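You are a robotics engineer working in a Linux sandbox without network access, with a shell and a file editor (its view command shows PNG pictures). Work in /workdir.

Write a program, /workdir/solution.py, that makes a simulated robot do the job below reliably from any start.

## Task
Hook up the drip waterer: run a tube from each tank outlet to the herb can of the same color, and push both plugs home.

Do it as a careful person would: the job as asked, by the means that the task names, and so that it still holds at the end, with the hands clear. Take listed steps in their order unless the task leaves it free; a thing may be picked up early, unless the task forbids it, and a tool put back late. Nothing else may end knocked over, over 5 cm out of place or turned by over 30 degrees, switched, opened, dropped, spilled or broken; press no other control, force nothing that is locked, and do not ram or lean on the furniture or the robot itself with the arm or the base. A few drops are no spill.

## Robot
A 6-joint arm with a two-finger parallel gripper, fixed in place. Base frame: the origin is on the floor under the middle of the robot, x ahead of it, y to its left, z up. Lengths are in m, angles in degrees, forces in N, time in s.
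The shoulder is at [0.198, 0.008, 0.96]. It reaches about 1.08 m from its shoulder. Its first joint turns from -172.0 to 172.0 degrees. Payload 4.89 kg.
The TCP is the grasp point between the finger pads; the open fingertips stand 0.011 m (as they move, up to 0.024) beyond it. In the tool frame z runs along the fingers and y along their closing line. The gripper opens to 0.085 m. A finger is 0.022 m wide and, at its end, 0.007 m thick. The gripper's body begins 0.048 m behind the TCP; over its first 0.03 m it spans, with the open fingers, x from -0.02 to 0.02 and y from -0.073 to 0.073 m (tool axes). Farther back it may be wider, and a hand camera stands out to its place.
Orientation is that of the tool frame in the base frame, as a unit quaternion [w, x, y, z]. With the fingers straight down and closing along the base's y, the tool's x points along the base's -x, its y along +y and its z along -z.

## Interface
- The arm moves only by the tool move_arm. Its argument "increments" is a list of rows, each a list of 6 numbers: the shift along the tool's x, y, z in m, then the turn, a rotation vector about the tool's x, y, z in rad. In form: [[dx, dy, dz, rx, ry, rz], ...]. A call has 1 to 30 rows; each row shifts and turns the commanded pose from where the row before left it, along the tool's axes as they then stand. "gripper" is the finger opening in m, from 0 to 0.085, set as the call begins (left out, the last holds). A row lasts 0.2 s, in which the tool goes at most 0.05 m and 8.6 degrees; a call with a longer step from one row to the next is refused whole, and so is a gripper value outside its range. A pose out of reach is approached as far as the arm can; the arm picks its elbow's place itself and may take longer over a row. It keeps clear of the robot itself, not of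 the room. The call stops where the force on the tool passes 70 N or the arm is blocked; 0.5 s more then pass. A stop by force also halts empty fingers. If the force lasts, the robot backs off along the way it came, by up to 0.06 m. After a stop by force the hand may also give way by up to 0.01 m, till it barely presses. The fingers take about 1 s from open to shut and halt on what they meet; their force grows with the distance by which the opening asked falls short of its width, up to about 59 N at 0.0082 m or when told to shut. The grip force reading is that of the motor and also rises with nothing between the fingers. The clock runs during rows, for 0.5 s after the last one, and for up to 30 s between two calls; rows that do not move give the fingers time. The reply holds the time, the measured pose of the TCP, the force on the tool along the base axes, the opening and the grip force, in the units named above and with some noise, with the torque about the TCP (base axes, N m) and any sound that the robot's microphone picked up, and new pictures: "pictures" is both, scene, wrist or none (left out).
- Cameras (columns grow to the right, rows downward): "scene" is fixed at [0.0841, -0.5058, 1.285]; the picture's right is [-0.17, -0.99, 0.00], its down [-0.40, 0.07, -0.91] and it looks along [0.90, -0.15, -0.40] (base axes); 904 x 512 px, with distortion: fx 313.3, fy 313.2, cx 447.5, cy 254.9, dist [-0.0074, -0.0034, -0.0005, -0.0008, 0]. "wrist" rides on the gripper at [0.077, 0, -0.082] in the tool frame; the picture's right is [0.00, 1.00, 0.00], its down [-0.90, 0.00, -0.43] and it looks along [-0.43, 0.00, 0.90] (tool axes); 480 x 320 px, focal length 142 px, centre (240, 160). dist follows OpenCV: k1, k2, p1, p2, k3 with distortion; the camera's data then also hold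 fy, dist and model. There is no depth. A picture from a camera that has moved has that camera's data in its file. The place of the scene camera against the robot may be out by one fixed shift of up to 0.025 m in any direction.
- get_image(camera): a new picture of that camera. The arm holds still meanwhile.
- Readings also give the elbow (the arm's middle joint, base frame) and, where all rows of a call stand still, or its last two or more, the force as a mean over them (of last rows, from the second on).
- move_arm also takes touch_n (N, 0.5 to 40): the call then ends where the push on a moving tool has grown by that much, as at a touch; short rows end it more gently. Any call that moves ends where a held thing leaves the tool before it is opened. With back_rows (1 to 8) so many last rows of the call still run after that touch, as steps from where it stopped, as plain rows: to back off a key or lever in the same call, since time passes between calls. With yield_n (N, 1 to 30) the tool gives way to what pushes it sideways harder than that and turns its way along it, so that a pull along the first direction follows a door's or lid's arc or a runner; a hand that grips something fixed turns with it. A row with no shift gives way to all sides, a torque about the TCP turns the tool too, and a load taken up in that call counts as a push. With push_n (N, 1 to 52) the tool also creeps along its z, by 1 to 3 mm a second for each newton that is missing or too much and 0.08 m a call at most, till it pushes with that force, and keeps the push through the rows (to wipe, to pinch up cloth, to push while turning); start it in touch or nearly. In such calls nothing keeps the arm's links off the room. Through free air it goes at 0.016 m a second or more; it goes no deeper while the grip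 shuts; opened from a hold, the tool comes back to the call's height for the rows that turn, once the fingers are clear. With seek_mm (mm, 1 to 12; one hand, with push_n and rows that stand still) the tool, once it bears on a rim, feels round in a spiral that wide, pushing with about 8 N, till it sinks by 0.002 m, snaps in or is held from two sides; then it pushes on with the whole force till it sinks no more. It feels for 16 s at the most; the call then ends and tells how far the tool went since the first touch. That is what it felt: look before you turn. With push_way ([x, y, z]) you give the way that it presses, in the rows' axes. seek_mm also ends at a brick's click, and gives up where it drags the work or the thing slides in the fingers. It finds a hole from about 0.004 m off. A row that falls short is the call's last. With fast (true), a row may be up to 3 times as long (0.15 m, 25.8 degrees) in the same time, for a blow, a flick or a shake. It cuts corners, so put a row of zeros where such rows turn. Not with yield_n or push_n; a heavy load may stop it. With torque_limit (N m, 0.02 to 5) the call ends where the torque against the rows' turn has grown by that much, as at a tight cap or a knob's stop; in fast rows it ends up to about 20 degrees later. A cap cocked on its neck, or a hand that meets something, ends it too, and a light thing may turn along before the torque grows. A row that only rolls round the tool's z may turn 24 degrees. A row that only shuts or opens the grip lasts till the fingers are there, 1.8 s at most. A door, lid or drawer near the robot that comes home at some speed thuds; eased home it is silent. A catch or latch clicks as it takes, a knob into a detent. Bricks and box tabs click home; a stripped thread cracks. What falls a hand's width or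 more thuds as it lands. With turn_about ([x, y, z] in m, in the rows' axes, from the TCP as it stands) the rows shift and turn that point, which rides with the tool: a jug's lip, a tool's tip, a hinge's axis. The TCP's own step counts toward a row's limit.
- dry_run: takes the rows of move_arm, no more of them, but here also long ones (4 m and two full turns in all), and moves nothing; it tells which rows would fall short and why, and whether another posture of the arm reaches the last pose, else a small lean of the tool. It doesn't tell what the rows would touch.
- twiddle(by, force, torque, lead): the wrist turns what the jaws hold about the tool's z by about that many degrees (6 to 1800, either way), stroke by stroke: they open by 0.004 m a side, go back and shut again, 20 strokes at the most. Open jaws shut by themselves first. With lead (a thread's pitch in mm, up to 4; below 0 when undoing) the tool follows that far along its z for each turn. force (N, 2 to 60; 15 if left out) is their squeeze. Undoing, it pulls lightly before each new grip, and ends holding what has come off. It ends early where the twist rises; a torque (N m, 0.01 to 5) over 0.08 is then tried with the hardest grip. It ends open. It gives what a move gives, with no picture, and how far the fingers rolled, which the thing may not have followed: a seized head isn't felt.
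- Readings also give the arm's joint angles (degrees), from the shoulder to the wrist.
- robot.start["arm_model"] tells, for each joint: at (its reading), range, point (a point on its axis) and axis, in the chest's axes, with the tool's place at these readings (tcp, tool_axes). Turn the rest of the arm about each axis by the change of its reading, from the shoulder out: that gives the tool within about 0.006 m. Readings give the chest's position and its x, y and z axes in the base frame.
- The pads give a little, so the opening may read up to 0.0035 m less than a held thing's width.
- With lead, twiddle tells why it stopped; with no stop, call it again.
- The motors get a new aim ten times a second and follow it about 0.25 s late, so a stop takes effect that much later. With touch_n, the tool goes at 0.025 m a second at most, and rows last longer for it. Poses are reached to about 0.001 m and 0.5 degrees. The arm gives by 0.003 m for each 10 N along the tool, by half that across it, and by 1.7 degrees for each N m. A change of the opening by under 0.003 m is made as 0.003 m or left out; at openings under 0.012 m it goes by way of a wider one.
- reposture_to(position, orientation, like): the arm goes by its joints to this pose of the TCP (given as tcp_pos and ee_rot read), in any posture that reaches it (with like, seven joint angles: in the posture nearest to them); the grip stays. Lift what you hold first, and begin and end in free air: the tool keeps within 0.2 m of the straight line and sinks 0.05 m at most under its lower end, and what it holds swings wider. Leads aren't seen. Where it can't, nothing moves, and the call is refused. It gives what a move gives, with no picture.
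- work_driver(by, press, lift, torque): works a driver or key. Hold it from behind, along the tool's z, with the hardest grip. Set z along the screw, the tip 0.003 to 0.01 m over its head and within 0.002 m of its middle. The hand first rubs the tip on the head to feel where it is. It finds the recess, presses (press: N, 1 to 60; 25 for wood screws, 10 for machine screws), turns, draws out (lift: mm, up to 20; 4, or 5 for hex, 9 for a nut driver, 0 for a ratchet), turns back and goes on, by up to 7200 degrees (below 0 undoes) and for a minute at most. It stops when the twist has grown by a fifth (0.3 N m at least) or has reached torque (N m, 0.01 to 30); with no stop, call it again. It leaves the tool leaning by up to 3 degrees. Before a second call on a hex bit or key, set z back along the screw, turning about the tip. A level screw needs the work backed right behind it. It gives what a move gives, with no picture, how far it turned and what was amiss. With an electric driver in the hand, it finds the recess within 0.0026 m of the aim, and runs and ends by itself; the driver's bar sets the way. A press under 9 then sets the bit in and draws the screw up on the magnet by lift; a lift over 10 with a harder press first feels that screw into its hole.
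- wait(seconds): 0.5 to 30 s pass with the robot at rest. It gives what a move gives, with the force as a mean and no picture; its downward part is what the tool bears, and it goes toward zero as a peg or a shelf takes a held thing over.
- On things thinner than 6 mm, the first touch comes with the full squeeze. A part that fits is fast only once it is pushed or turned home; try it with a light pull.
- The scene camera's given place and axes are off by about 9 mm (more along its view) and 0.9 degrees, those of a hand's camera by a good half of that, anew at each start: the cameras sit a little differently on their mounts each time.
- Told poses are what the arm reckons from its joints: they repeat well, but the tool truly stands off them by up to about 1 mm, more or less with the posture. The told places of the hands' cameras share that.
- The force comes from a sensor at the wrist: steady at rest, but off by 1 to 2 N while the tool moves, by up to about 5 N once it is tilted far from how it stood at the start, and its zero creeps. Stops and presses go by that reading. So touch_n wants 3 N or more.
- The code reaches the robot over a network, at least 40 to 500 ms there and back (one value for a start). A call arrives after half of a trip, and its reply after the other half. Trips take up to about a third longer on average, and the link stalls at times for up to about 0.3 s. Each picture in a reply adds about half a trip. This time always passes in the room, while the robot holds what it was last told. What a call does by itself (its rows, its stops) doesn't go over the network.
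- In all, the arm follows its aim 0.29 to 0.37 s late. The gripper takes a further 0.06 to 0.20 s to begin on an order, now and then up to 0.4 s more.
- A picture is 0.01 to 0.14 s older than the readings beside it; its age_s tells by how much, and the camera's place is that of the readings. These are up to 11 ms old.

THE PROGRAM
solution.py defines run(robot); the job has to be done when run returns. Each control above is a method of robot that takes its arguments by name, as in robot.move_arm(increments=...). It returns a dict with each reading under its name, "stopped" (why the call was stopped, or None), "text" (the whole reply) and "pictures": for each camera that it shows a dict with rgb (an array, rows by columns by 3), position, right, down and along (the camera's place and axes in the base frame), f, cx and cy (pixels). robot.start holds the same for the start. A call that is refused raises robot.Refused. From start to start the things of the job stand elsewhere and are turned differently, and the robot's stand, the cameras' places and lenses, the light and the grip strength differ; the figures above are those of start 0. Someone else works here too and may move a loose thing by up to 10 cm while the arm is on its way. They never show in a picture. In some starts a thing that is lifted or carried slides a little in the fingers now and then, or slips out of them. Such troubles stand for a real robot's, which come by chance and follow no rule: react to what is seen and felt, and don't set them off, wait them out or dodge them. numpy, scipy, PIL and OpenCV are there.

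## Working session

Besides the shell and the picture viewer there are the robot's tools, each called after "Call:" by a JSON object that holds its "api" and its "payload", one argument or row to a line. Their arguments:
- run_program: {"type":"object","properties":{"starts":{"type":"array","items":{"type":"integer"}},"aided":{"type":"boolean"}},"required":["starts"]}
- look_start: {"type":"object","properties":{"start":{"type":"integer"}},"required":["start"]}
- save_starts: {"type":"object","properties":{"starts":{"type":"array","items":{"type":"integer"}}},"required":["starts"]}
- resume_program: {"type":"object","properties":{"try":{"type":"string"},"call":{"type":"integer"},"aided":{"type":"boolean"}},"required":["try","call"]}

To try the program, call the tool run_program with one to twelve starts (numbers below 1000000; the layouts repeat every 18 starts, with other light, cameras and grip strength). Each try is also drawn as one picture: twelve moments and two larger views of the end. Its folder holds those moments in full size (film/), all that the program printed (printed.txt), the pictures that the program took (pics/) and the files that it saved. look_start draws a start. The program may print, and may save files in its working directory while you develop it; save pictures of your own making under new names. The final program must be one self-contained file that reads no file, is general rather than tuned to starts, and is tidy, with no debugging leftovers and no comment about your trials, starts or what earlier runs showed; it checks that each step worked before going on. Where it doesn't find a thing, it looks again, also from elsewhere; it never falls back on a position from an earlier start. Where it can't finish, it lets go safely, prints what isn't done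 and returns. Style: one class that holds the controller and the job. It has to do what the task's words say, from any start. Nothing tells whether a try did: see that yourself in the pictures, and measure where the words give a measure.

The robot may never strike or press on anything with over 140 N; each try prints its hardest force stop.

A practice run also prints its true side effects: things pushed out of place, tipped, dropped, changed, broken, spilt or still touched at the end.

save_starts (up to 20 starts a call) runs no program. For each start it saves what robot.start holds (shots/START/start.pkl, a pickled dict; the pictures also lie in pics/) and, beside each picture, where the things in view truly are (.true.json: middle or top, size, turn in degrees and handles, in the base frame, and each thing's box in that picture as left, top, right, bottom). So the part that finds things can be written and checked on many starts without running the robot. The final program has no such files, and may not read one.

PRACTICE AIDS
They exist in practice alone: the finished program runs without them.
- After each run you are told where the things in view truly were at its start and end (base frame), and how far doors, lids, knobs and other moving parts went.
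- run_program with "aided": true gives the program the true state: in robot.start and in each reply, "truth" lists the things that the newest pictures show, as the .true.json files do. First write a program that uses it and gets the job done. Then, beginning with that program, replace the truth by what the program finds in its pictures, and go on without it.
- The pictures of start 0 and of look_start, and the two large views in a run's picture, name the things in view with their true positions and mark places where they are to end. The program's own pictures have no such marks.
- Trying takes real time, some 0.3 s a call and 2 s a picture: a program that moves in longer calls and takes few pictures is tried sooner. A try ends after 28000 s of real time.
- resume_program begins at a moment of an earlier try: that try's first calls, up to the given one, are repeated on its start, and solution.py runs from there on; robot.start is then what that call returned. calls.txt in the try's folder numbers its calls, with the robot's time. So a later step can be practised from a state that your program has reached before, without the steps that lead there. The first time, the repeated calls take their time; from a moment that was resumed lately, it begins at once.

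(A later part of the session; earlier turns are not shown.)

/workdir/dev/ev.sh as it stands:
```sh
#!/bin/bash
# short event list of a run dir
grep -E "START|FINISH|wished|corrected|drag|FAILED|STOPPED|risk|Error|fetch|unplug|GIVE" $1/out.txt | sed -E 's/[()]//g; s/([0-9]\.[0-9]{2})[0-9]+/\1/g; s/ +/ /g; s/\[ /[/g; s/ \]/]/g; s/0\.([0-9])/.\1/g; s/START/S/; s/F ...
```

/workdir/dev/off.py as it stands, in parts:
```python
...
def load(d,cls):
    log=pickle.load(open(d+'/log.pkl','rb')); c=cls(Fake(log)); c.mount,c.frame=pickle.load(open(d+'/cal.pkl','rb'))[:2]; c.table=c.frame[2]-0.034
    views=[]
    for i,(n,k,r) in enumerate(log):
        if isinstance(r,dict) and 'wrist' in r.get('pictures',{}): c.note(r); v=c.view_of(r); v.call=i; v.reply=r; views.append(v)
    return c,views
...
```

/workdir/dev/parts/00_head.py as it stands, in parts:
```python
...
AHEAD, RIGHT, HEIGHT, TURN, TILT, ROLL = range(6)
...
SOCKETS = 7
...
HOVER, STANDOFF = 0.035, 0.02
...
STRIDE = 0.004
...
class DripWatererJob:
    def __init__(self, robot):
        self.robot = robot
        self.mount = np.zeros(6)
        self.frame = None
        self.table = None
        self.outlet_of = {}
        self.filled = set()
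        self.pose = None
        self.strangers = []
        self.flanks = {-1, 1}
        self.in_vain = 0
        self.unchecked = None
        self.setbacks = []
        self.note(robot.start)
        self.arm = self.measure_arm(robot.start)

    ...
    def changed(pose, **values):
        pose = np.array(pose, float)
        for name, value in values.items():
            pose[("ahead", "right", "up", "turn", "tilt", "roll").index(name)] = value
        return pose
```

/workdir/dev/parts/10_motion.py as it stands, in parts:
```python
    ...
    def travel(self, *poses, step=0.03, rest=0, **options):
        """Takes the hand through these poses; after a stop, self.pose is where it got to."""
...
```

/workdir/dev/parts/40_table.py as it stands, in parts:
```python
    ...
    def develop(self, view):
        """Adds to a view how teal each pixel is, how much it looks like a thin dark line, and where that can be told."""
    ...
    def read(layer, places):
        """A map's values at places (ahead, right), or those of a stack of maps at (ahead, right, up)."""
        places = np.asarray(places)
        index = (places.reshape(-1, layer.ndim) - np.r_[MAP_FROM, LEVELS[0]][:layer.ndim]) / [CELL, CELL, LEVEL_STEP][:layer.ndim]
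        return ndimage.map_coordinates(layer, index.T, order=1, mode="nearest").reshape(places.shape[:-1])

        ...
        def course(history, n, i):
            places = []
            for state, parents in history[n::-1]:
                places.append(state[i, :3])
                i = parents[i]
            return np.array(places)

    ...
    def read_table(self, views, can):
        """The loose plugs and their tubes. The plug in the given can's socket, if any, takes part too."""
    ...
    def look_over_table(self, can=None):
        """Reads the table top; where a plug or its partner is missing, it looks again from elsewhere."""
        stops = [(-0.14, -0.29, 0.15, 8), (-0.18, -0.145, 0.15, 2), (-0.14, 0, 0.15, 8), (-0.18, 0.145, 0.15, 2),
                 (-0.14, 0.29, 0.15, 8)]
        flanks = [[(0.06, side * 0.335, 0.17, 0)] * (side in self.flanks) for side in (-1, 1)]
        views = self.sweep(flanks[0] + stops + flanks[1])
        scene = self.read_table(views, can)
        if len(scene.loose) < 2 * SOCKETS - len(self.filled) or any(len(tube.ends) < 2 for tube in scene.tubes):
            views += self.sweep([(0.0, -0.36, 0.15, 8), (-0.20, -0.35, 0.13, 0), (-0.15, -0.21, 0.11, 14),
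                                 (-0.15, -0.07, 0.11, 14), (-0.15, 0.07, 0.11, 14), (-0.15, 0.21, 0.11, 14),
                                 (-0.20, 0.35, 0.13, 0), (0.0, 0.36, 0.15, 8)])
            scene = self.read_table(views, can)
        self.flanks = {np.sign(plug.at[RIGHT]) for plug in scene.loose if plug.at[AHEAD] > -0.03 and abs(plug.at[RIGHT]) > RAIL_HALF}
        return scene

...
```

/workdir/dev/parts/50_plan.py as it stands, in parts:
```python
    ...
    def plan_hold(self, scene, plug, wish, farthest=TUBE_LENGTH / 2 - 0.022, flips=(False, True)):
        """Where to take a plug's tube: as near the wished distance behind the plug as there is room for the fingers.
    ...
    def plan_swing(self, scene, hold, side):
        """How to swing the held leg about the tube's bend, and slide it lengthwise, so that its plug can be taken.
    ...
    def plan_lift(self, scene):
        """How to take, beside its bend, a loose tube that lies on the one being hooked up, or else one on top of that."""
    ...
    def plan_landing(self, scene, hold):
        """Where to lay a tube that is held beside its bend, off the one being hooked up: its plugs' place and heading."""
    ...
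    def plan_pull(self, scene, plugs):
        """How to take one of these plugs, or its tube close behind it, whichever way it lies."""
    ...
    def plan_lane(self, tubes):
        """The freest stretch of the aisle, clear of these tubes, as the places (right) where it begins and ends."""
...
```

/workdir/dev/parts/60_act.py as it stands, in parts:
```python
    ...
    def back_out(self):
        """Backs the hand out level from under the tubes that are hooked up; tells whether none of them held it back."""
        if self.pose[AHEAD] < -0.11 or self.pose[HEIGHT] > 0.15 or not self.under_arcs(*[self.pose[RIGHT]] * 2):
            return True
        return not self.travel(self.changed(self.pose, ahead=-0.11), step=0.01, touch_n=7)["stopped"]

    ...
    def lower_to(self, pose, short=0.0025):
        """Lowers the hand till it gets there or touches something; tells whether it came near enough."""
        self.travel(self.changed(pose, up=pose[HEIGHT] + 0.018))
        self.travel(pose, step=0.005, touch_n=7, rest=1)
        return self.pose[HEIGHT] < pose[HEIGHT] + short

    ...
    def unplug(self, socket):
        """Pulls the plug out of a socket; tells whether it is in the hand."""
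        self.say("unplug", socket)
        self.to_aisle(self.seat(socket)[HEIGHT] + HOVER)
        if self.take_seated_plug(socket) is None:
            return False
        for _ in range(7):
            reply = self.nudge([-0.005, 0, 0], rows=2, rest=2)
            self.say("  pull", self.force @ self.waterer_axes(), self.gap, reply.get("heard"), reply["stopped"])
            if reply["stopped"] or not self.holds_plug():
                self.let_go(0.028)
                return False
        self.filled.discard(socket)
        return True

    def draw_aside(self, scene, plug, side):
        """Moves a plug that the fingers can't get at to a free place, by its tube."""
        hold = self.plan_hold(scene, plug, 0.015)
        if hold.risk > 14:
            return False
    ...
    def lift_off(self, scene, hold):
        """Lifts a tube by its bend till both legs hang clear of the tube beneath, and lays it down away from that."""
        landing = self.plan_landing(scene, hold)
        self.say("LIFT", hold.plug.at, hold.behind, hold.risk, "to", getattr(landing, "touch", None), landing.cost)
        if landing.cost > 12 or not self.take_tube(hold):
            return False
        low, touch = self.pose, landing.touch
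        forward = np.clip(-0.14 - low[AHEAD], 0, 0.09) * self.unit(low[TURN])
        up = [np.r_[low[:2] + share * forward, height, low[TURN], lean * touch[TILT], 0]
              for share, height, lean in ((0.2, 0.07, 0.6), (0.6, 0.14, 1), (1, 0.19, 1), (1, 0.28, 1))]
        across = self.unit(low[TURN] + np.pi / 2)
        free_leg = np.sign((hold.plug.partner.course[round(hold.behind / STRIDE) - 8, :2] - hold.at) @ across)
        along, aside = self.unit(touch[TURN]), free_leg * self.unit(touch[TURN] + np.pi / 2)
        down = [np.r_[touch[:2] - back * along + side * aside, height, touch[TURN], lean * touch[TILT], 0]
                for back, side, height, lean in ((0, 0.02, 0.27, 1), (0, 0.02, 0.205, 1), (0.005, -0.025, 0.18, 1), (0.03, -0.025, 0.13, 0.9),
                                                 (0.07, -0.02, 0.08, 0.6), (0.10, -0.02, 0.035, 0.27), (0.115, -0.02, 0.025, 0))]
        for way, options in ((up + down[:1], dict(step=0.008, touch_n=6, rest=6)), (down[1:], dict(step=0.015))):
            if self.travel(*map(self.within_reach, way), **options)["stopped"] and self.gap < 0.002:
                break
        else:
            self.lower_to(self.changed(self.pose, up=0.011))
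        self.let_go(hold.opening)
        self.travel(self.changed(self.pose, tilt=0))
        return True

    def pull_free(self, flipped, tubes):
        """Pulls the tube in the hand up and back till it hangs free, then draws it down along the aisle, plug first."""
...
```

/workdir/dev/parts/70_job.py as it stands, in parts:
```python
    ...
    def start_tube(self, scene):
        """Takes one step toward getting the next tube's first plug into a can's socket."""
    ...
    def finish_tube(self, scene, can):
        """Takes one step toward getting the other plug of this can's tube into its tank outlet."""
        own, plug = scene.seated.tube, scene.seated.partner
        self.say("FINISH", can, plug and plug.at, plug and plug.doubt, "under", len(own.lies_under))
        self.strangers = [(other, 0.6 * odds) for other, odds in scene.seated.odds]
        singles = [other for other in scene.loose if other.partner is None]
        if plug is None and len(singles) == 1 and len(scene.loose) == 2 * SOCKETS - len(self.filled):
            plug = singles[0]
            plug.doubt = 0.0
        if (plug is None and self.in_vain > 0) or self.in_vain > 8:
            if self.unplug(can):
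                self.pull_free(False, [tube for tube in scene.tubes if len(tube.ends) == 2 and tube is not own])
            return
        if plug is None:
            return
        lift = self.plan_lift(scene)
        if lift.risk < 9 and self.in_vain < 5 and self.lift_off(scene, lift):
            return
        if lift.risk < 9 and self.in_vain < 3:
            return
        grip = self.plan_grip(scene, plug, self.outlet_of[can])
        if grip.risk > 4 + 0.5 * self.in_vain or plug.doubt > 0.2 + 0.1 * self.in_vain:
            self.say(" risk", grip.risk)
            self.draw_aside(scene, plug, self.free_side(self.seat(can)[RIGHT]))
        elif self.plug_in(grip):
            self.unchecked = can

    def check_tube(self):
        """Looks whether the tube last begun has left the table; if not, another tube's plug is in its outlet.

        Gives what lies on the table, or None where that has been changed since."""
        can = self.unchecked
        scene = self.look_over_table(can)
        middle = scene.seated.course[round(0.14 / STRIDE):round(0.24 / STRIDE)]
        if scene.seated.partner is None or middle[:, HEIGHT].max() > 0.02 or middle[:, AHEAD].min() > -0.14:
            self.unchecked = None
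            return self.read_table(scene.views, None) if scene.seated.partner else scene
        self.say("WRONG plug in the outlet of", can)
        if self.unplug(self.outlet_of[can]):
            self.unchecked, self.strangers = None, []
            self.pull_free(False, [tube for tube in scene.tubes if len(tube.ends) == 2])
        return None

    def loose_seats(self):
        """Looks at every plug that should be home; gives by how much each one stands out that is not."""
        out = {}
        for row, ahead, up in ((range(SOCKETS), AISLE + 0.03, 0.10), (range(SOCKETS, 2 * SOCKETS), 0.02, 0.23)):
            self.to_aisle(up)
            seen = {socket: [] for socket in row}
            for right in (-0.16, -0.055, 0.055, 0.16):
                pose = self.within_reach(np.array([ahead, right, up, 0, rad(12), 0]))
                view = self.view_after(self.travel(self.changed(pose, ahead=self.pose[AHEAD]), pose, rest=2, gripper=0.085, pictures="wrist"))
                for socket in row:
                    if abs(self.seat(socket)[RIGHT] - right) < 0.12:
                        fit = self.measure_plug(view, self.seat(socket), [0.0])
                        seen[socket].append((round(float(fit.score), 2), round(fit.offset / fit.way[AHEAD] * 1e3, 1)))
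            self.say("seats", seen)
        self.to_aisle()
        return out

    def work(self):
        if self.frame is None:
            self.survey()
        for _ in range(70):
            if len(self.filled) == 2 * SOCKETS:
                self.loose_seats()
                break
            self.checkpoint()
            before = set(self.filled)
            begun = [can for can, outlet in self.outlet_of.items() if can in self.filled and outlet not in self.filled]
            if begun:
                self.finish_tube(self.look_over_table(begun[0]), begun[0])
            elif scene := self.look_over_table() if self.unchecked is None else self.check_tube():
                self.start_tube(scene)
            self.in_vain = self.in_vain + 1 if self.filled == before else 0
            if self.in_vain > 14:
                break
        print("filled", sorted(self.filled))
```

```bash
cd /workdir && python3 - <<'E'
p='/workdir/dev/parts/60_act.py'; s=open(p).read()
s=s.replace('''        for way, options in ((up + down[:1], dict(step=0.008, touch_n=6, rest=6)), (down[1:], dict(step=0.015))):
            if self.travel(*map(self.within_reach, way), **options)["stopped"] and self.gap < 0.002:
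                break
        else:
            self.lower_to(self.changed(self.pose, up=0.011))
''','''        if not self.travel(*map(self.within_reach, up + down[:1]), step=0.012, rest=6)["stopped"]:
            if not self.travel(*map(self.within_reach, down[1:]), step=0.012)["stopped"]:
                self.lower_to(self.changed(self.pose, up=0.011))
''')
s=s.replace('''        self.filled.discard(socket)
        return True
''','''        self.filled.discard(socket)
        if socket < SOCKETS:
            self.back_out()
        else:
            self.travel(self.changed(self.pose, up=self.pose[HEIGHT] + HOVER), step=0.01, touch_n=7)
        return True
''')
open(p,'w').write(s)
p='/workdir/dev/parts/40_table.py'; s=open(p).read()
s=s.replace("any(len(tube.ends) < 2 for tube in scene.tubes)","any(plug.partner is None for plug in scene.loose)")
open(p,'w').write(s)
p='/workdir/dev/parts/00_head.py'; s=open(p).read()
s=s.replace("self.unchecked = None","self.last_can = None")
open(p,'w').write(s)
p='/workdir/dev/parts/70_job.py'; s=open(p).read()
i=s.index('    def check_tube('); k=s.index('    def loose_seats(')
s=s[:i]+'''    def still_on_table(self, plug):
        """Whether the tube from a plug in a can's socket still has its bend on the table and ends in a loose plug."""
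        middle = plug.course[round(0.14 / STRIDE):round(0.24 / STRIDE)]
        return plug.partner is not None and middle[:, HEIGHT].max() < 0.02 and middle[:, AHEAD].min() < -0.14

    def take_step(self):
        begun = [can for can, outlet in self.outlet_of.items() if can in self.filled and outlet not in self.filled]
        if begun:
            self.finish_tube(self.look_over_table(begun[0]), begun[0])
            return
        scene = self.look_over_table(self.last_can)
        if not scene.seated or not scene.seated.partner:
            self.start_tube(scene)
        elif not self.still_on_table(scene.seated):
            self.start_tube(self.read_table(scene.views, None))
        elif self.unplug(self.outlet_of[self.last_can]):
            self.pull_free(False, [tube for tube in scene.tubes if len(tube.ends) == 2])

'''+s[k:]
s=s.replace("            self.unchecked = can\n","            self.last_can, self.strangers = can, []\n")
i=s.index("            begun = [can for can, outlet in self.outlet_of.items() if can in self.filled and outlet not in self.filled]\n            if begun:\n                self.finish_tube(self.look_over_table(begun[0]), begun[0])\n            elif")
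k=s.index("            self.in_vain = self.in_vain + 1")
s=s[:i]+"            self.take_step()\n"+s[k:]
open(p,'w').write(s)
E
sed -i 's/START|FINISH|wished/START|FINISH|LIFT|PULL|wished/' dev/ev.sh; dev/build.sh; cat tmp/pl.py | head -30; cat > tmp/pl4.py <<'E'
import sys,time; sys.path.insert(0,'dev')
from off import *; from job import *
def scene_at(run, call, can=None):
    j, views = load(f'runs/{run}', DripWatererJob)
    st = max(f for f in glob.glob(f'runs/{run}/state_*.pkl') if int(f[-7:-4]) < call)
    c0 = int(st[-7:-4]); j.__dict__.update(pickle.load(open(st,'rb')))
    j.say = lambda *a: print(*a)
    V = [j.develop(v) for v in views if c0 < v.call <= call]
    return j, j.read_table(V, can)
if __name__ == '__main__':
  with np.printoptions(precision=3, suppress=True):
    for run, call, can in (('016_start4',211,3),('016_start14',231,3),('016_start0',129,2),('016_start12',101,5),('016_start17',140,4)):
        j, sc = scene_at(run, call, can); t=time.time()
        h = j.plan_lift(sc); print(run, call, 'lift', h.risk, h.plug.at, h.behind, time.time()-t)
        l = j.plan_landing(sc, h); print('  landing', l.cost, l.at, np.degrees(l.touch[3:5]), time.time()-t)
        h = j.plan_hold(sc, sc.seated.partner, .015); s = j.plan_swing(sc, h, 1); print('  swing', h.behind, np.degrees(s.angle), s.cost, time.time()-t)
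    for run, call, can in (('016_start4',235,3),('016_start14',254,3),('016_start0',193,2),('016_start17',214,4),('016_start7',310,1)):
        j, sc = scene_at(run, call, can); t=time.time()
        print(run, call, 'seated partner', sc.seated.partner and sc.seated.partner.at, j.still_on_table(sc.seated))
        if sc.seated.partner: sc = j.read_table(sc.views, None)
        astray = [p for p in sc.loose if p.partner is None or p.course[:, 2].max() > 0.03]
        p = j.plan_pull(sc, astray); print('  astray', [(a.at, a.course[:,2].max().round(3)) for a in astray], p.risk, getattr(p,'behind',0), getattr(p,'pose',0), j.plan_lane([t for t in sc.tubes if all(t is not a.tube for a in astray)]))
E
python3 tmp/pl4.py
```

```text
import sys; sys.path.insert(0,'/workdir/dev')
from evlook import *
np.set_printoptions(precision=3,suppress=True)
for s in (1,7,12,14,17):
    f=sorted(glob.glob(f'/workdir/tmp/looks/01[01]_start{s}_*.pkl'))[0]
    c,k,V=setup(f); t=time.time(); sc=c.read_table(V,None); t1=time.time()
    st=c.plan_starts(sc); print(s,'t',round(t1-t,1),round(time.time()-t1,1),[(x.grip.socket if hasattr(x.grip,'socket') else None,x.plug.at.round(2).tolist(),round(x.wish,1),round(x.grip.risk,1)) for x in st[:3]])
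    for p in sc.loose:
        g=c.plan_grip(sc,p,3)
        if g.risk>4:
            t=time.time(); h=c.plan_hold(sc,p,0.015); w=c.plan_swing(sc,p,0)
            print('   ',p.at,round(np.degrees(p.turn)),round(g.risk,1),'hold',round(h.risk,1),getattr(h,'behind',0),getattr(h,'opening',0),'swing',w.shift,round(np.degrees(w.angle)),round(w.cost,1),round(time.time()-t,1))
016_start4 211 lift 0.43686548292322913 [-0.128 -0.07 ] 0.158 0.10997843742370605
  landing -1.8325957145940461 [-0.145 -0.2  ] [ 60. -45.] 0.2863302230834961
  swing 0.038 50.0 5.272935764821357 0.3193392753601074
016_start14 231 lift 1.0687032007242148 [-0.117  0.089] 0.142 0.283998966217041
  landing -1.8325957145940461 [-0.145  0.2  ] [-60. -45.] 0.46314525604248047
  swing 0.07 -28.0 2.464820256964103 0.5187644958496094
016_start0 129 lift 0.6133949383179379 [-0.041  0.106] 0.158 0.1221621036529541
  landing -2.2122850442506254 [-0.075  0.1  ] [  0. -45.] 0.31352901458740234
  swing 0.07400000000000001 65.0 6.781716306370181 0.3816051483154297
016_start12 101 lift 0.1386959006273168 [-0.128  0.179] 0.158 0.11899495124816895
  landing -1.5603253437891293 [-0.145  0.26 ] [-60. -45.] 0.34398937225341797
  swing 0.05 -28.0 1.4610698867080583 0.3868529796600342Traceback (most recent call last):
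  File "/workdir/tmp/pl4.py", line 14, in <module>
    h = j.plan_lift(sc); print(run, call, 'lift', h.risk, h.plug.at, h.behind, time.time()-t)
                                                          ^^^^^^
AttributeError: 'types.SimpleNamespace' object has no attribute 'plug'
```

```bash
cd /workdir && ls && ls dev dev/parts && wc -l dev/parts/*.py
```

```text
__pycache__
dev
keep
pics
runs
shots
solution.py
start0
tmp
dev:
__pycache__
base.py
build.sh
col.py
core.py
e1.py
e2.py
e3.py
e4.py
e5.py
ev.sh
evlook.py
exp.sh
job.py
log.py
looks.py
maps.sh
off.py
parts
rect.py
resume.sh
rexp.sh
see.py
tail_dev.py
tri.py
view.py

dev/parts:
00_head.py
10_motion.py
20_camera.py
30_survey.py
40_table.py
50_plan.py
60_act.py
70_job.py
  126 dev/parts/00_head.py
   95 dev/parts/10_motion.py
   39 dev/parts/20_camera.py
  164 dev/parts/30_survey.py
  330 dev/parts/40_table.py
  265 dev/parts/50_plan.py
  270 dev/parts/60_act.py
  103 dev/parts/70_job.py
 1392 total
```

```bash
cd /workdir && cat dev/parts/00_head.py dev/parts/10_motion.py dev/parts/20_camera.py
```

```text
"""Hooks up the drip waterer: one tube from each herb can to the tank outlet of the same colour.

Places on the waterer are given as (ahead, right, up): from the table top under the middle of the cans' row of
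sockets, as seen by someone who faces the sockets. A hand pose is (ahead, right, up, turn, tilt, roll): the middle and
heading of a plug between the fingertips, how far the hand leans back from it, and how far it is rolled about it.
"""
from types import SimpleNamespace as Rec

import cv2
import numpy as np
from scipy import ndimage
from scipy.optimize import least_squares, linear_sum_assignment
from scipy.spatial import cKDTree
from scipy.spatial.distance import cdist
from scipy.spatial.transform import Rotation

rad = np.radians
UP = np.array([0.0, 0.0, 1.0])
STILL = [0.0] * 6
AHEAD, RIGHT, HEIGHT, TURN, TILT, ROLL = range(6)

# The waterer. Sockets 0 to 6 are those of the cans, 7 to 13 those of the tank, each row from left to right.
SOCKETS = 7
PITCH = 0.064
RAIL_HEIGHT, RAIL_HALF = 0.034, 0.232
TANK_RISE, TANK_SETBACK = 0.124, 0.100
BODY = [((0, -RAIL_HALF, 0), (0.1, RAIL_HALF, 0.056)), ((0.012, -0.225, 0), (0.1, 0.225, 0.125)),
        ((TANK_SETBACK, -0.24, 0), (0.22, 0.24, 0.2))]
RING_OUTER, RING_INNER, RING_HOLE = 0.0143, 0.0078, 0.003

# The tubes and their plugs.
TUBE_LENGTH, TUBE_RADIUS = 0.345, 0.0025
PLUG_RADIUS = 0.0075
PLUG_HALF, PLUG_NOSE, PLUG_BODY = 0.022, 0.0113, (-0.0142, 0.0108)

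# The hand and its ways.
FINGER_HALF, FINGER_THICKNESS, FINGER_REACH = 0.011, 0.007, 0.0235
HOVER, STANDOFF = 0.035, 0.02
AISLE = -0.15

# The map of the table top.
TABLE_FRONT, TABLE_LEFT, TABLE_RIGHT = -0.283, -0.40, 0.45
CELL = 0.0015
MAP_FROM, MAP_TO = np.array([-0.39, -0.51]), np.array([0.16, 0.51])
LEVEL_STEP = 0.003
LEVELS = TUBE_RADIUS + LEVEL_STEP * np.arange(22)

# Tracing tubes: the length of a step, and the cost of leaving a plug without a partner.
STRIDE = 0.004
ALONE = 35


class DripWatererJob:
    def __init__(self, robot):
        self.robot = robot
        self.mount = np.zeros(6)
        self.frame = None
        self.table = None
        self.outlet_of = {}
        self.filled = set()
        self.pose = None
        self.strangers = []
        self.flanks = {-1, 1}
        self.in_vain = 0
        self.last_can = None
        self.setbacks = []
        self.note(robot.start)
        self.arm = self.measure_arm(robot.start)

    # Geometry

    @staticmethod
    def heading(yaw):
        return np.array([np.cos(yaw), np.sin(yaw), 0.0])

    @staticmethod
    def unit(turn):
        return np.stack([np.cos(turn), np.sin(turn)], -1)

    @staticmethod
    def wrap(angle):
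        return (angle + np.pi) % (2 * np.pi) - np.pi

    def leaning(self, yaw, tilt):
        """The tool's axes when it faces along yaw with the fingertips tilted forward."""
        z = self.heading(yaw) * np.sin(tilt) - UP * np.cos(tilt)
        y = self.heading(yaw + np.pi / 2)
        return np.column_stack([np.cross(y, z), y, z])

    def waterer_axes(self):
        return np.column_stack([self.heading(self.frame[3]), self.heading(self.frame[3] - np.pi / 2), UP])

    def spot(self, ahead, right, up):
        place = np.stack(np.broadcast_arrays(ahead, right, up - RAIL_HEIGHT), -1)
        return self.frame[:3] + place @ self.waterer_axes().T

    def local(self, points):
        return (points - self.frame[:3]) @ self.waterer_axes() + RAIL_HEIGHT * UP

    def sockets(self, frame=None):
        x, y, z, yaw, pitch, setback, rise = self.frame if frame is None else frame
        steps = np.arange(SOCKETS) - SOCKETS // 2
        rail = np.array([x, y, z]) + steps[:, None] * pitch * self.heading(yaw - np.pi / 2)
        return np.concatenate([rail, rail + setback * self.heading(yaw) + rise * UP])

    def seat(self, socket):
        """Where the middle of a plug is when it is home in this socket."""
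        return self.local(self.sockets()[socket]) - [PLUG_NOSE, 0, 0]

    def tool_at(self, pose):
        """The TCP's place and the tool's axes for a hand pose. The fingers clear the table and the socket's face."""
        ahead, right, up, turn, tilt, roll = pose
        yaw = self.frame[3] - turn
        axes = self.leaning(yaw, tilt)
        tip = ((PLUG_NOSE - 0.0045 - FINGER_HALF * np.cos(tilt)) * self.heading(yaw)
               + (0.0015 + FINGER_HALF * np.sin(tilt) - PLUG_RADIUS) * UP)
        rolled = Rotation.from_rotvec(roll * self.heading(yaw)).as_matrix()
        return self.spot(ahead, right, up) + rolled @ (tip - FINGER_REACH * axes[:, 2]), rolled @ axes

    @staticmethod
    def changed(pose, **values):
        pose = np.array(pose, float)
        for name, value in values.items():
            pose[("ahead", "right", "up", "turn", "tilt", "roll").index(name)] = value
        return pose

    # Moving the arm

    def note(self, reply):
        w, x, y, z = reply["ee_rot"]
        self.pos = np.array(reply["tcp_pos"], float)
        self.axes = Rotation.from_quat([x, y, z, w]).as_matrix()
        self.force = np.array(reply.get("mean force", reply["force"]), float)
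        self.gap = reply["finger_gap"]
        return reply

    @staticmethod
    def measure_arm(start):
        model = start["arm_model"]
        point, axis = np.array(model["point"]), np.array(model["axis"])

        def across(a, b):
            return np.linalg.norm(np.cross(point[b] - point[a], axis[1]))

        return Rec(base=start["chest position"] + point[0], length=across(1, 3) + across(3, 4),
                   offset=(point[5] - point[0]) @ axis[1], wrist=abs((point[6] - point[5]) @ axis[5]),
                   hand=(model["tcp"] - point[5]) @ axis[6])

    def posture(self, pos, axes):
        """The first joint's angle for this tool pose, and how much of the arm's length is left to spare."""
        wrist = pos - self.arm.hand * axes[:, 2] - self.arm.base
        pan = np.arctan2(wrist[1], wrist[0]) - np.arcsin(min(self.arm.offset / np.hypot(*wrist[:2]), 1.0))
        normal = self.heading(pan + np.pi / 2)
        link = np.cross(axes[:, 2], normal)
        stretch = wrist - self.arm.offset * normal - self.arm.wrist * link / np.linalg.norm(link)
        return pan, self.arm.length - np.linalg.norm(stretch)

    def turn_range(self, pose):
        pan, _ = self.posture(*self.tool_at(pose))
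        return self.wrap(self.frame[3] - pan) + rad(np.array([-160, 160]))

    def reachable(self, pose, spare=0.012):
        least, most = self.turn_range(pose)
        return self.posture(*self.tool_at(pose))[1] > spare and least < pose[TURN] < most

    def within_reach(self, pose):
        inward = self.local(self.arm.base)[:2] - pose[:2]
        pose = np.array(pose, float)
        for _ in range(30):
            if self.posture(*self.tool_at(pose))[1] > 0.012:
                break
            pose[:2] += 0.01 * inward / np.linalg.norm(inward)
        return pose

    def run_rows(self, rows, pictures="none", **options):
        while True:
            part, rows = rows[:30], rows[30:]
            reply = self.note(self.robot.move_arm(increments=part, pictures="none" if rows else pictures, **options))
            if reply["stopped"] or not rows:
                return reply

    def rows_through(self, stations, step):
        rows, pos, axes = [], self.pos, self.axes
        for next_pos, next_axes in stations:
            shift, turn = next_pos - pos, Rotation.from_matrix(axes.T @ next_axes).as_rotvec()
            count = max(1, int(np.ceil(max(np.linalg.norm(shift) / step, np.linalg.norm(turn) / rad(8.4)))))
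            for i in range(count):
                facing = axes @ Rotation.from_rotvec(turn * i / count).as_matrix()
                rows.append((np.r_[facing.T @ shift, turn] / count).tolist())
            pos, axes = next_pos, next_axes
        return rows

    def move(self, pos, axes, step=0.04, rest=0, **options):
        return self.run_rows(self.rows_through([(pos, axes)], step) + [STILL] * rest, **options)

    def travel(self, *poses, step=0.03, rest=0, **options):
        """Takes the hand through these poses; after a stop, self.pose is where it got to."""
        path = [self.pose]
        for pose in poses:
            change = pose - path[-1]
            count = int(np.ceil(max(np.linalg.norm(change[:3]) / step, np.linalg.norm(change[3:]) / rad(7), 1e-6)))
            path += list(np.linspace(path[-1], pose, count + 1)[1:])
        stations = [self.tool_at(pose) for pose in path]
        reply = self.run_rows(self.rows_through(stations[1:], 0.048) + [STILL] * rest, **options)
        self.pose = path[-1]
        if reply["stopped"]:
            nearest = np.argmin([np.linalg.norm(pos - self.pos) + 0.05 * np.linalg.norm(axes - self.axes)
                                 for pos, axes in stations])
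            self.pose = path[nearest] + np.r_[(self.pos - stations[nearest][0]) @ self.waterer_axes(), 0, 0, 0]
            self.say("STOPPED", self.pose, self.force, reply["stopped"][:60])
        return reply

    def nudge(self, shift, rows=1, rest=0, **options):
        """Shifts the commanded pose by (ahead, right, up), whatever the load on the hand."""
        row = np.r_[self.axes.T @ self.waterer_axes() @ shift / rows, 0, 0, 0].tolist()
        self.pose = self.pose + np.r_[shift, 0, 0, 0]
        return self.run_rows([row] * rows + [STILL] * rest, **options)

    def set_fingers(self, opening, **options):
        return self.run_rows([STILL] * 4, gripper=opening, **options)

    # Cameras

    def view_of(self, reply, camera="wrist"):
        picture = reply["pictures"][camera]
        axes = Rotation.from_matrix(np.column_stack([picture[name] for name in ("right", "down", "along")]))
        return Rec(rgb=np.float32(picture["rgb"]), told_pos=np.array(picture["position"], float),
                   told_axes=axes.as_matrix(), f=picture["f"], centre=np.array([picture["cx"], picture["cy"]]),
                   on_hand=camera == "wrist")

    def look_from(self, pos, axes):
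        return self.view_after(self.move(pos, axes, rest=2, pictures="wrist"))

    def view_after(self, reply):
        if "wrist" not in reply.get("pictures", {}):
            reply = self.robot.get_image(camera="wrist")
        return self.view_of(reply)

    def camera(self, view, mount=None):
        if not view.on_hand:
            return view.told_pos, view.told_axes
        mount = self.mount if mount is None else mount
        return view.told_pos + view.told_axes @ mount[:3], view.told_axes @ Rotation.from_rotvec(mount[3:6]).as_matrix()

    def project(self, view, points, mount=None):
        pos, axes = self.camera(view, mount)
        local = (points - pos) @ axes
        return view.centre + view.f * local[..., :2] / np.maximum(local[..., 2:], 1e-4)

    def on_level(self, view, pixels, height):
        pos, axes = self.camera(view)
        flat = (np.asarray(pixels, float) - view.centre) / view.f
        ray = np.concatenate([flat, np.ones_like(flat[..., :1])], -1) @ axes.T
        return pos + ray * ((height - pos[2]) / np.minimum(ray[..., 2:], -1e-3))

    def sample(self, view, points, image=None, outside=0.0):
        pixels = np.float32(np.clip(self.project(view, points), -1e4, 1e4))
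        return cv2.remap(view.rgb if image is None else image, pixels[..., 0], pixels[..., 1], cv2.INTER_LINEAR,
                         borderMode=cv2.BORDER_CONSTANT, borderValue=(outside,) * 3)
```

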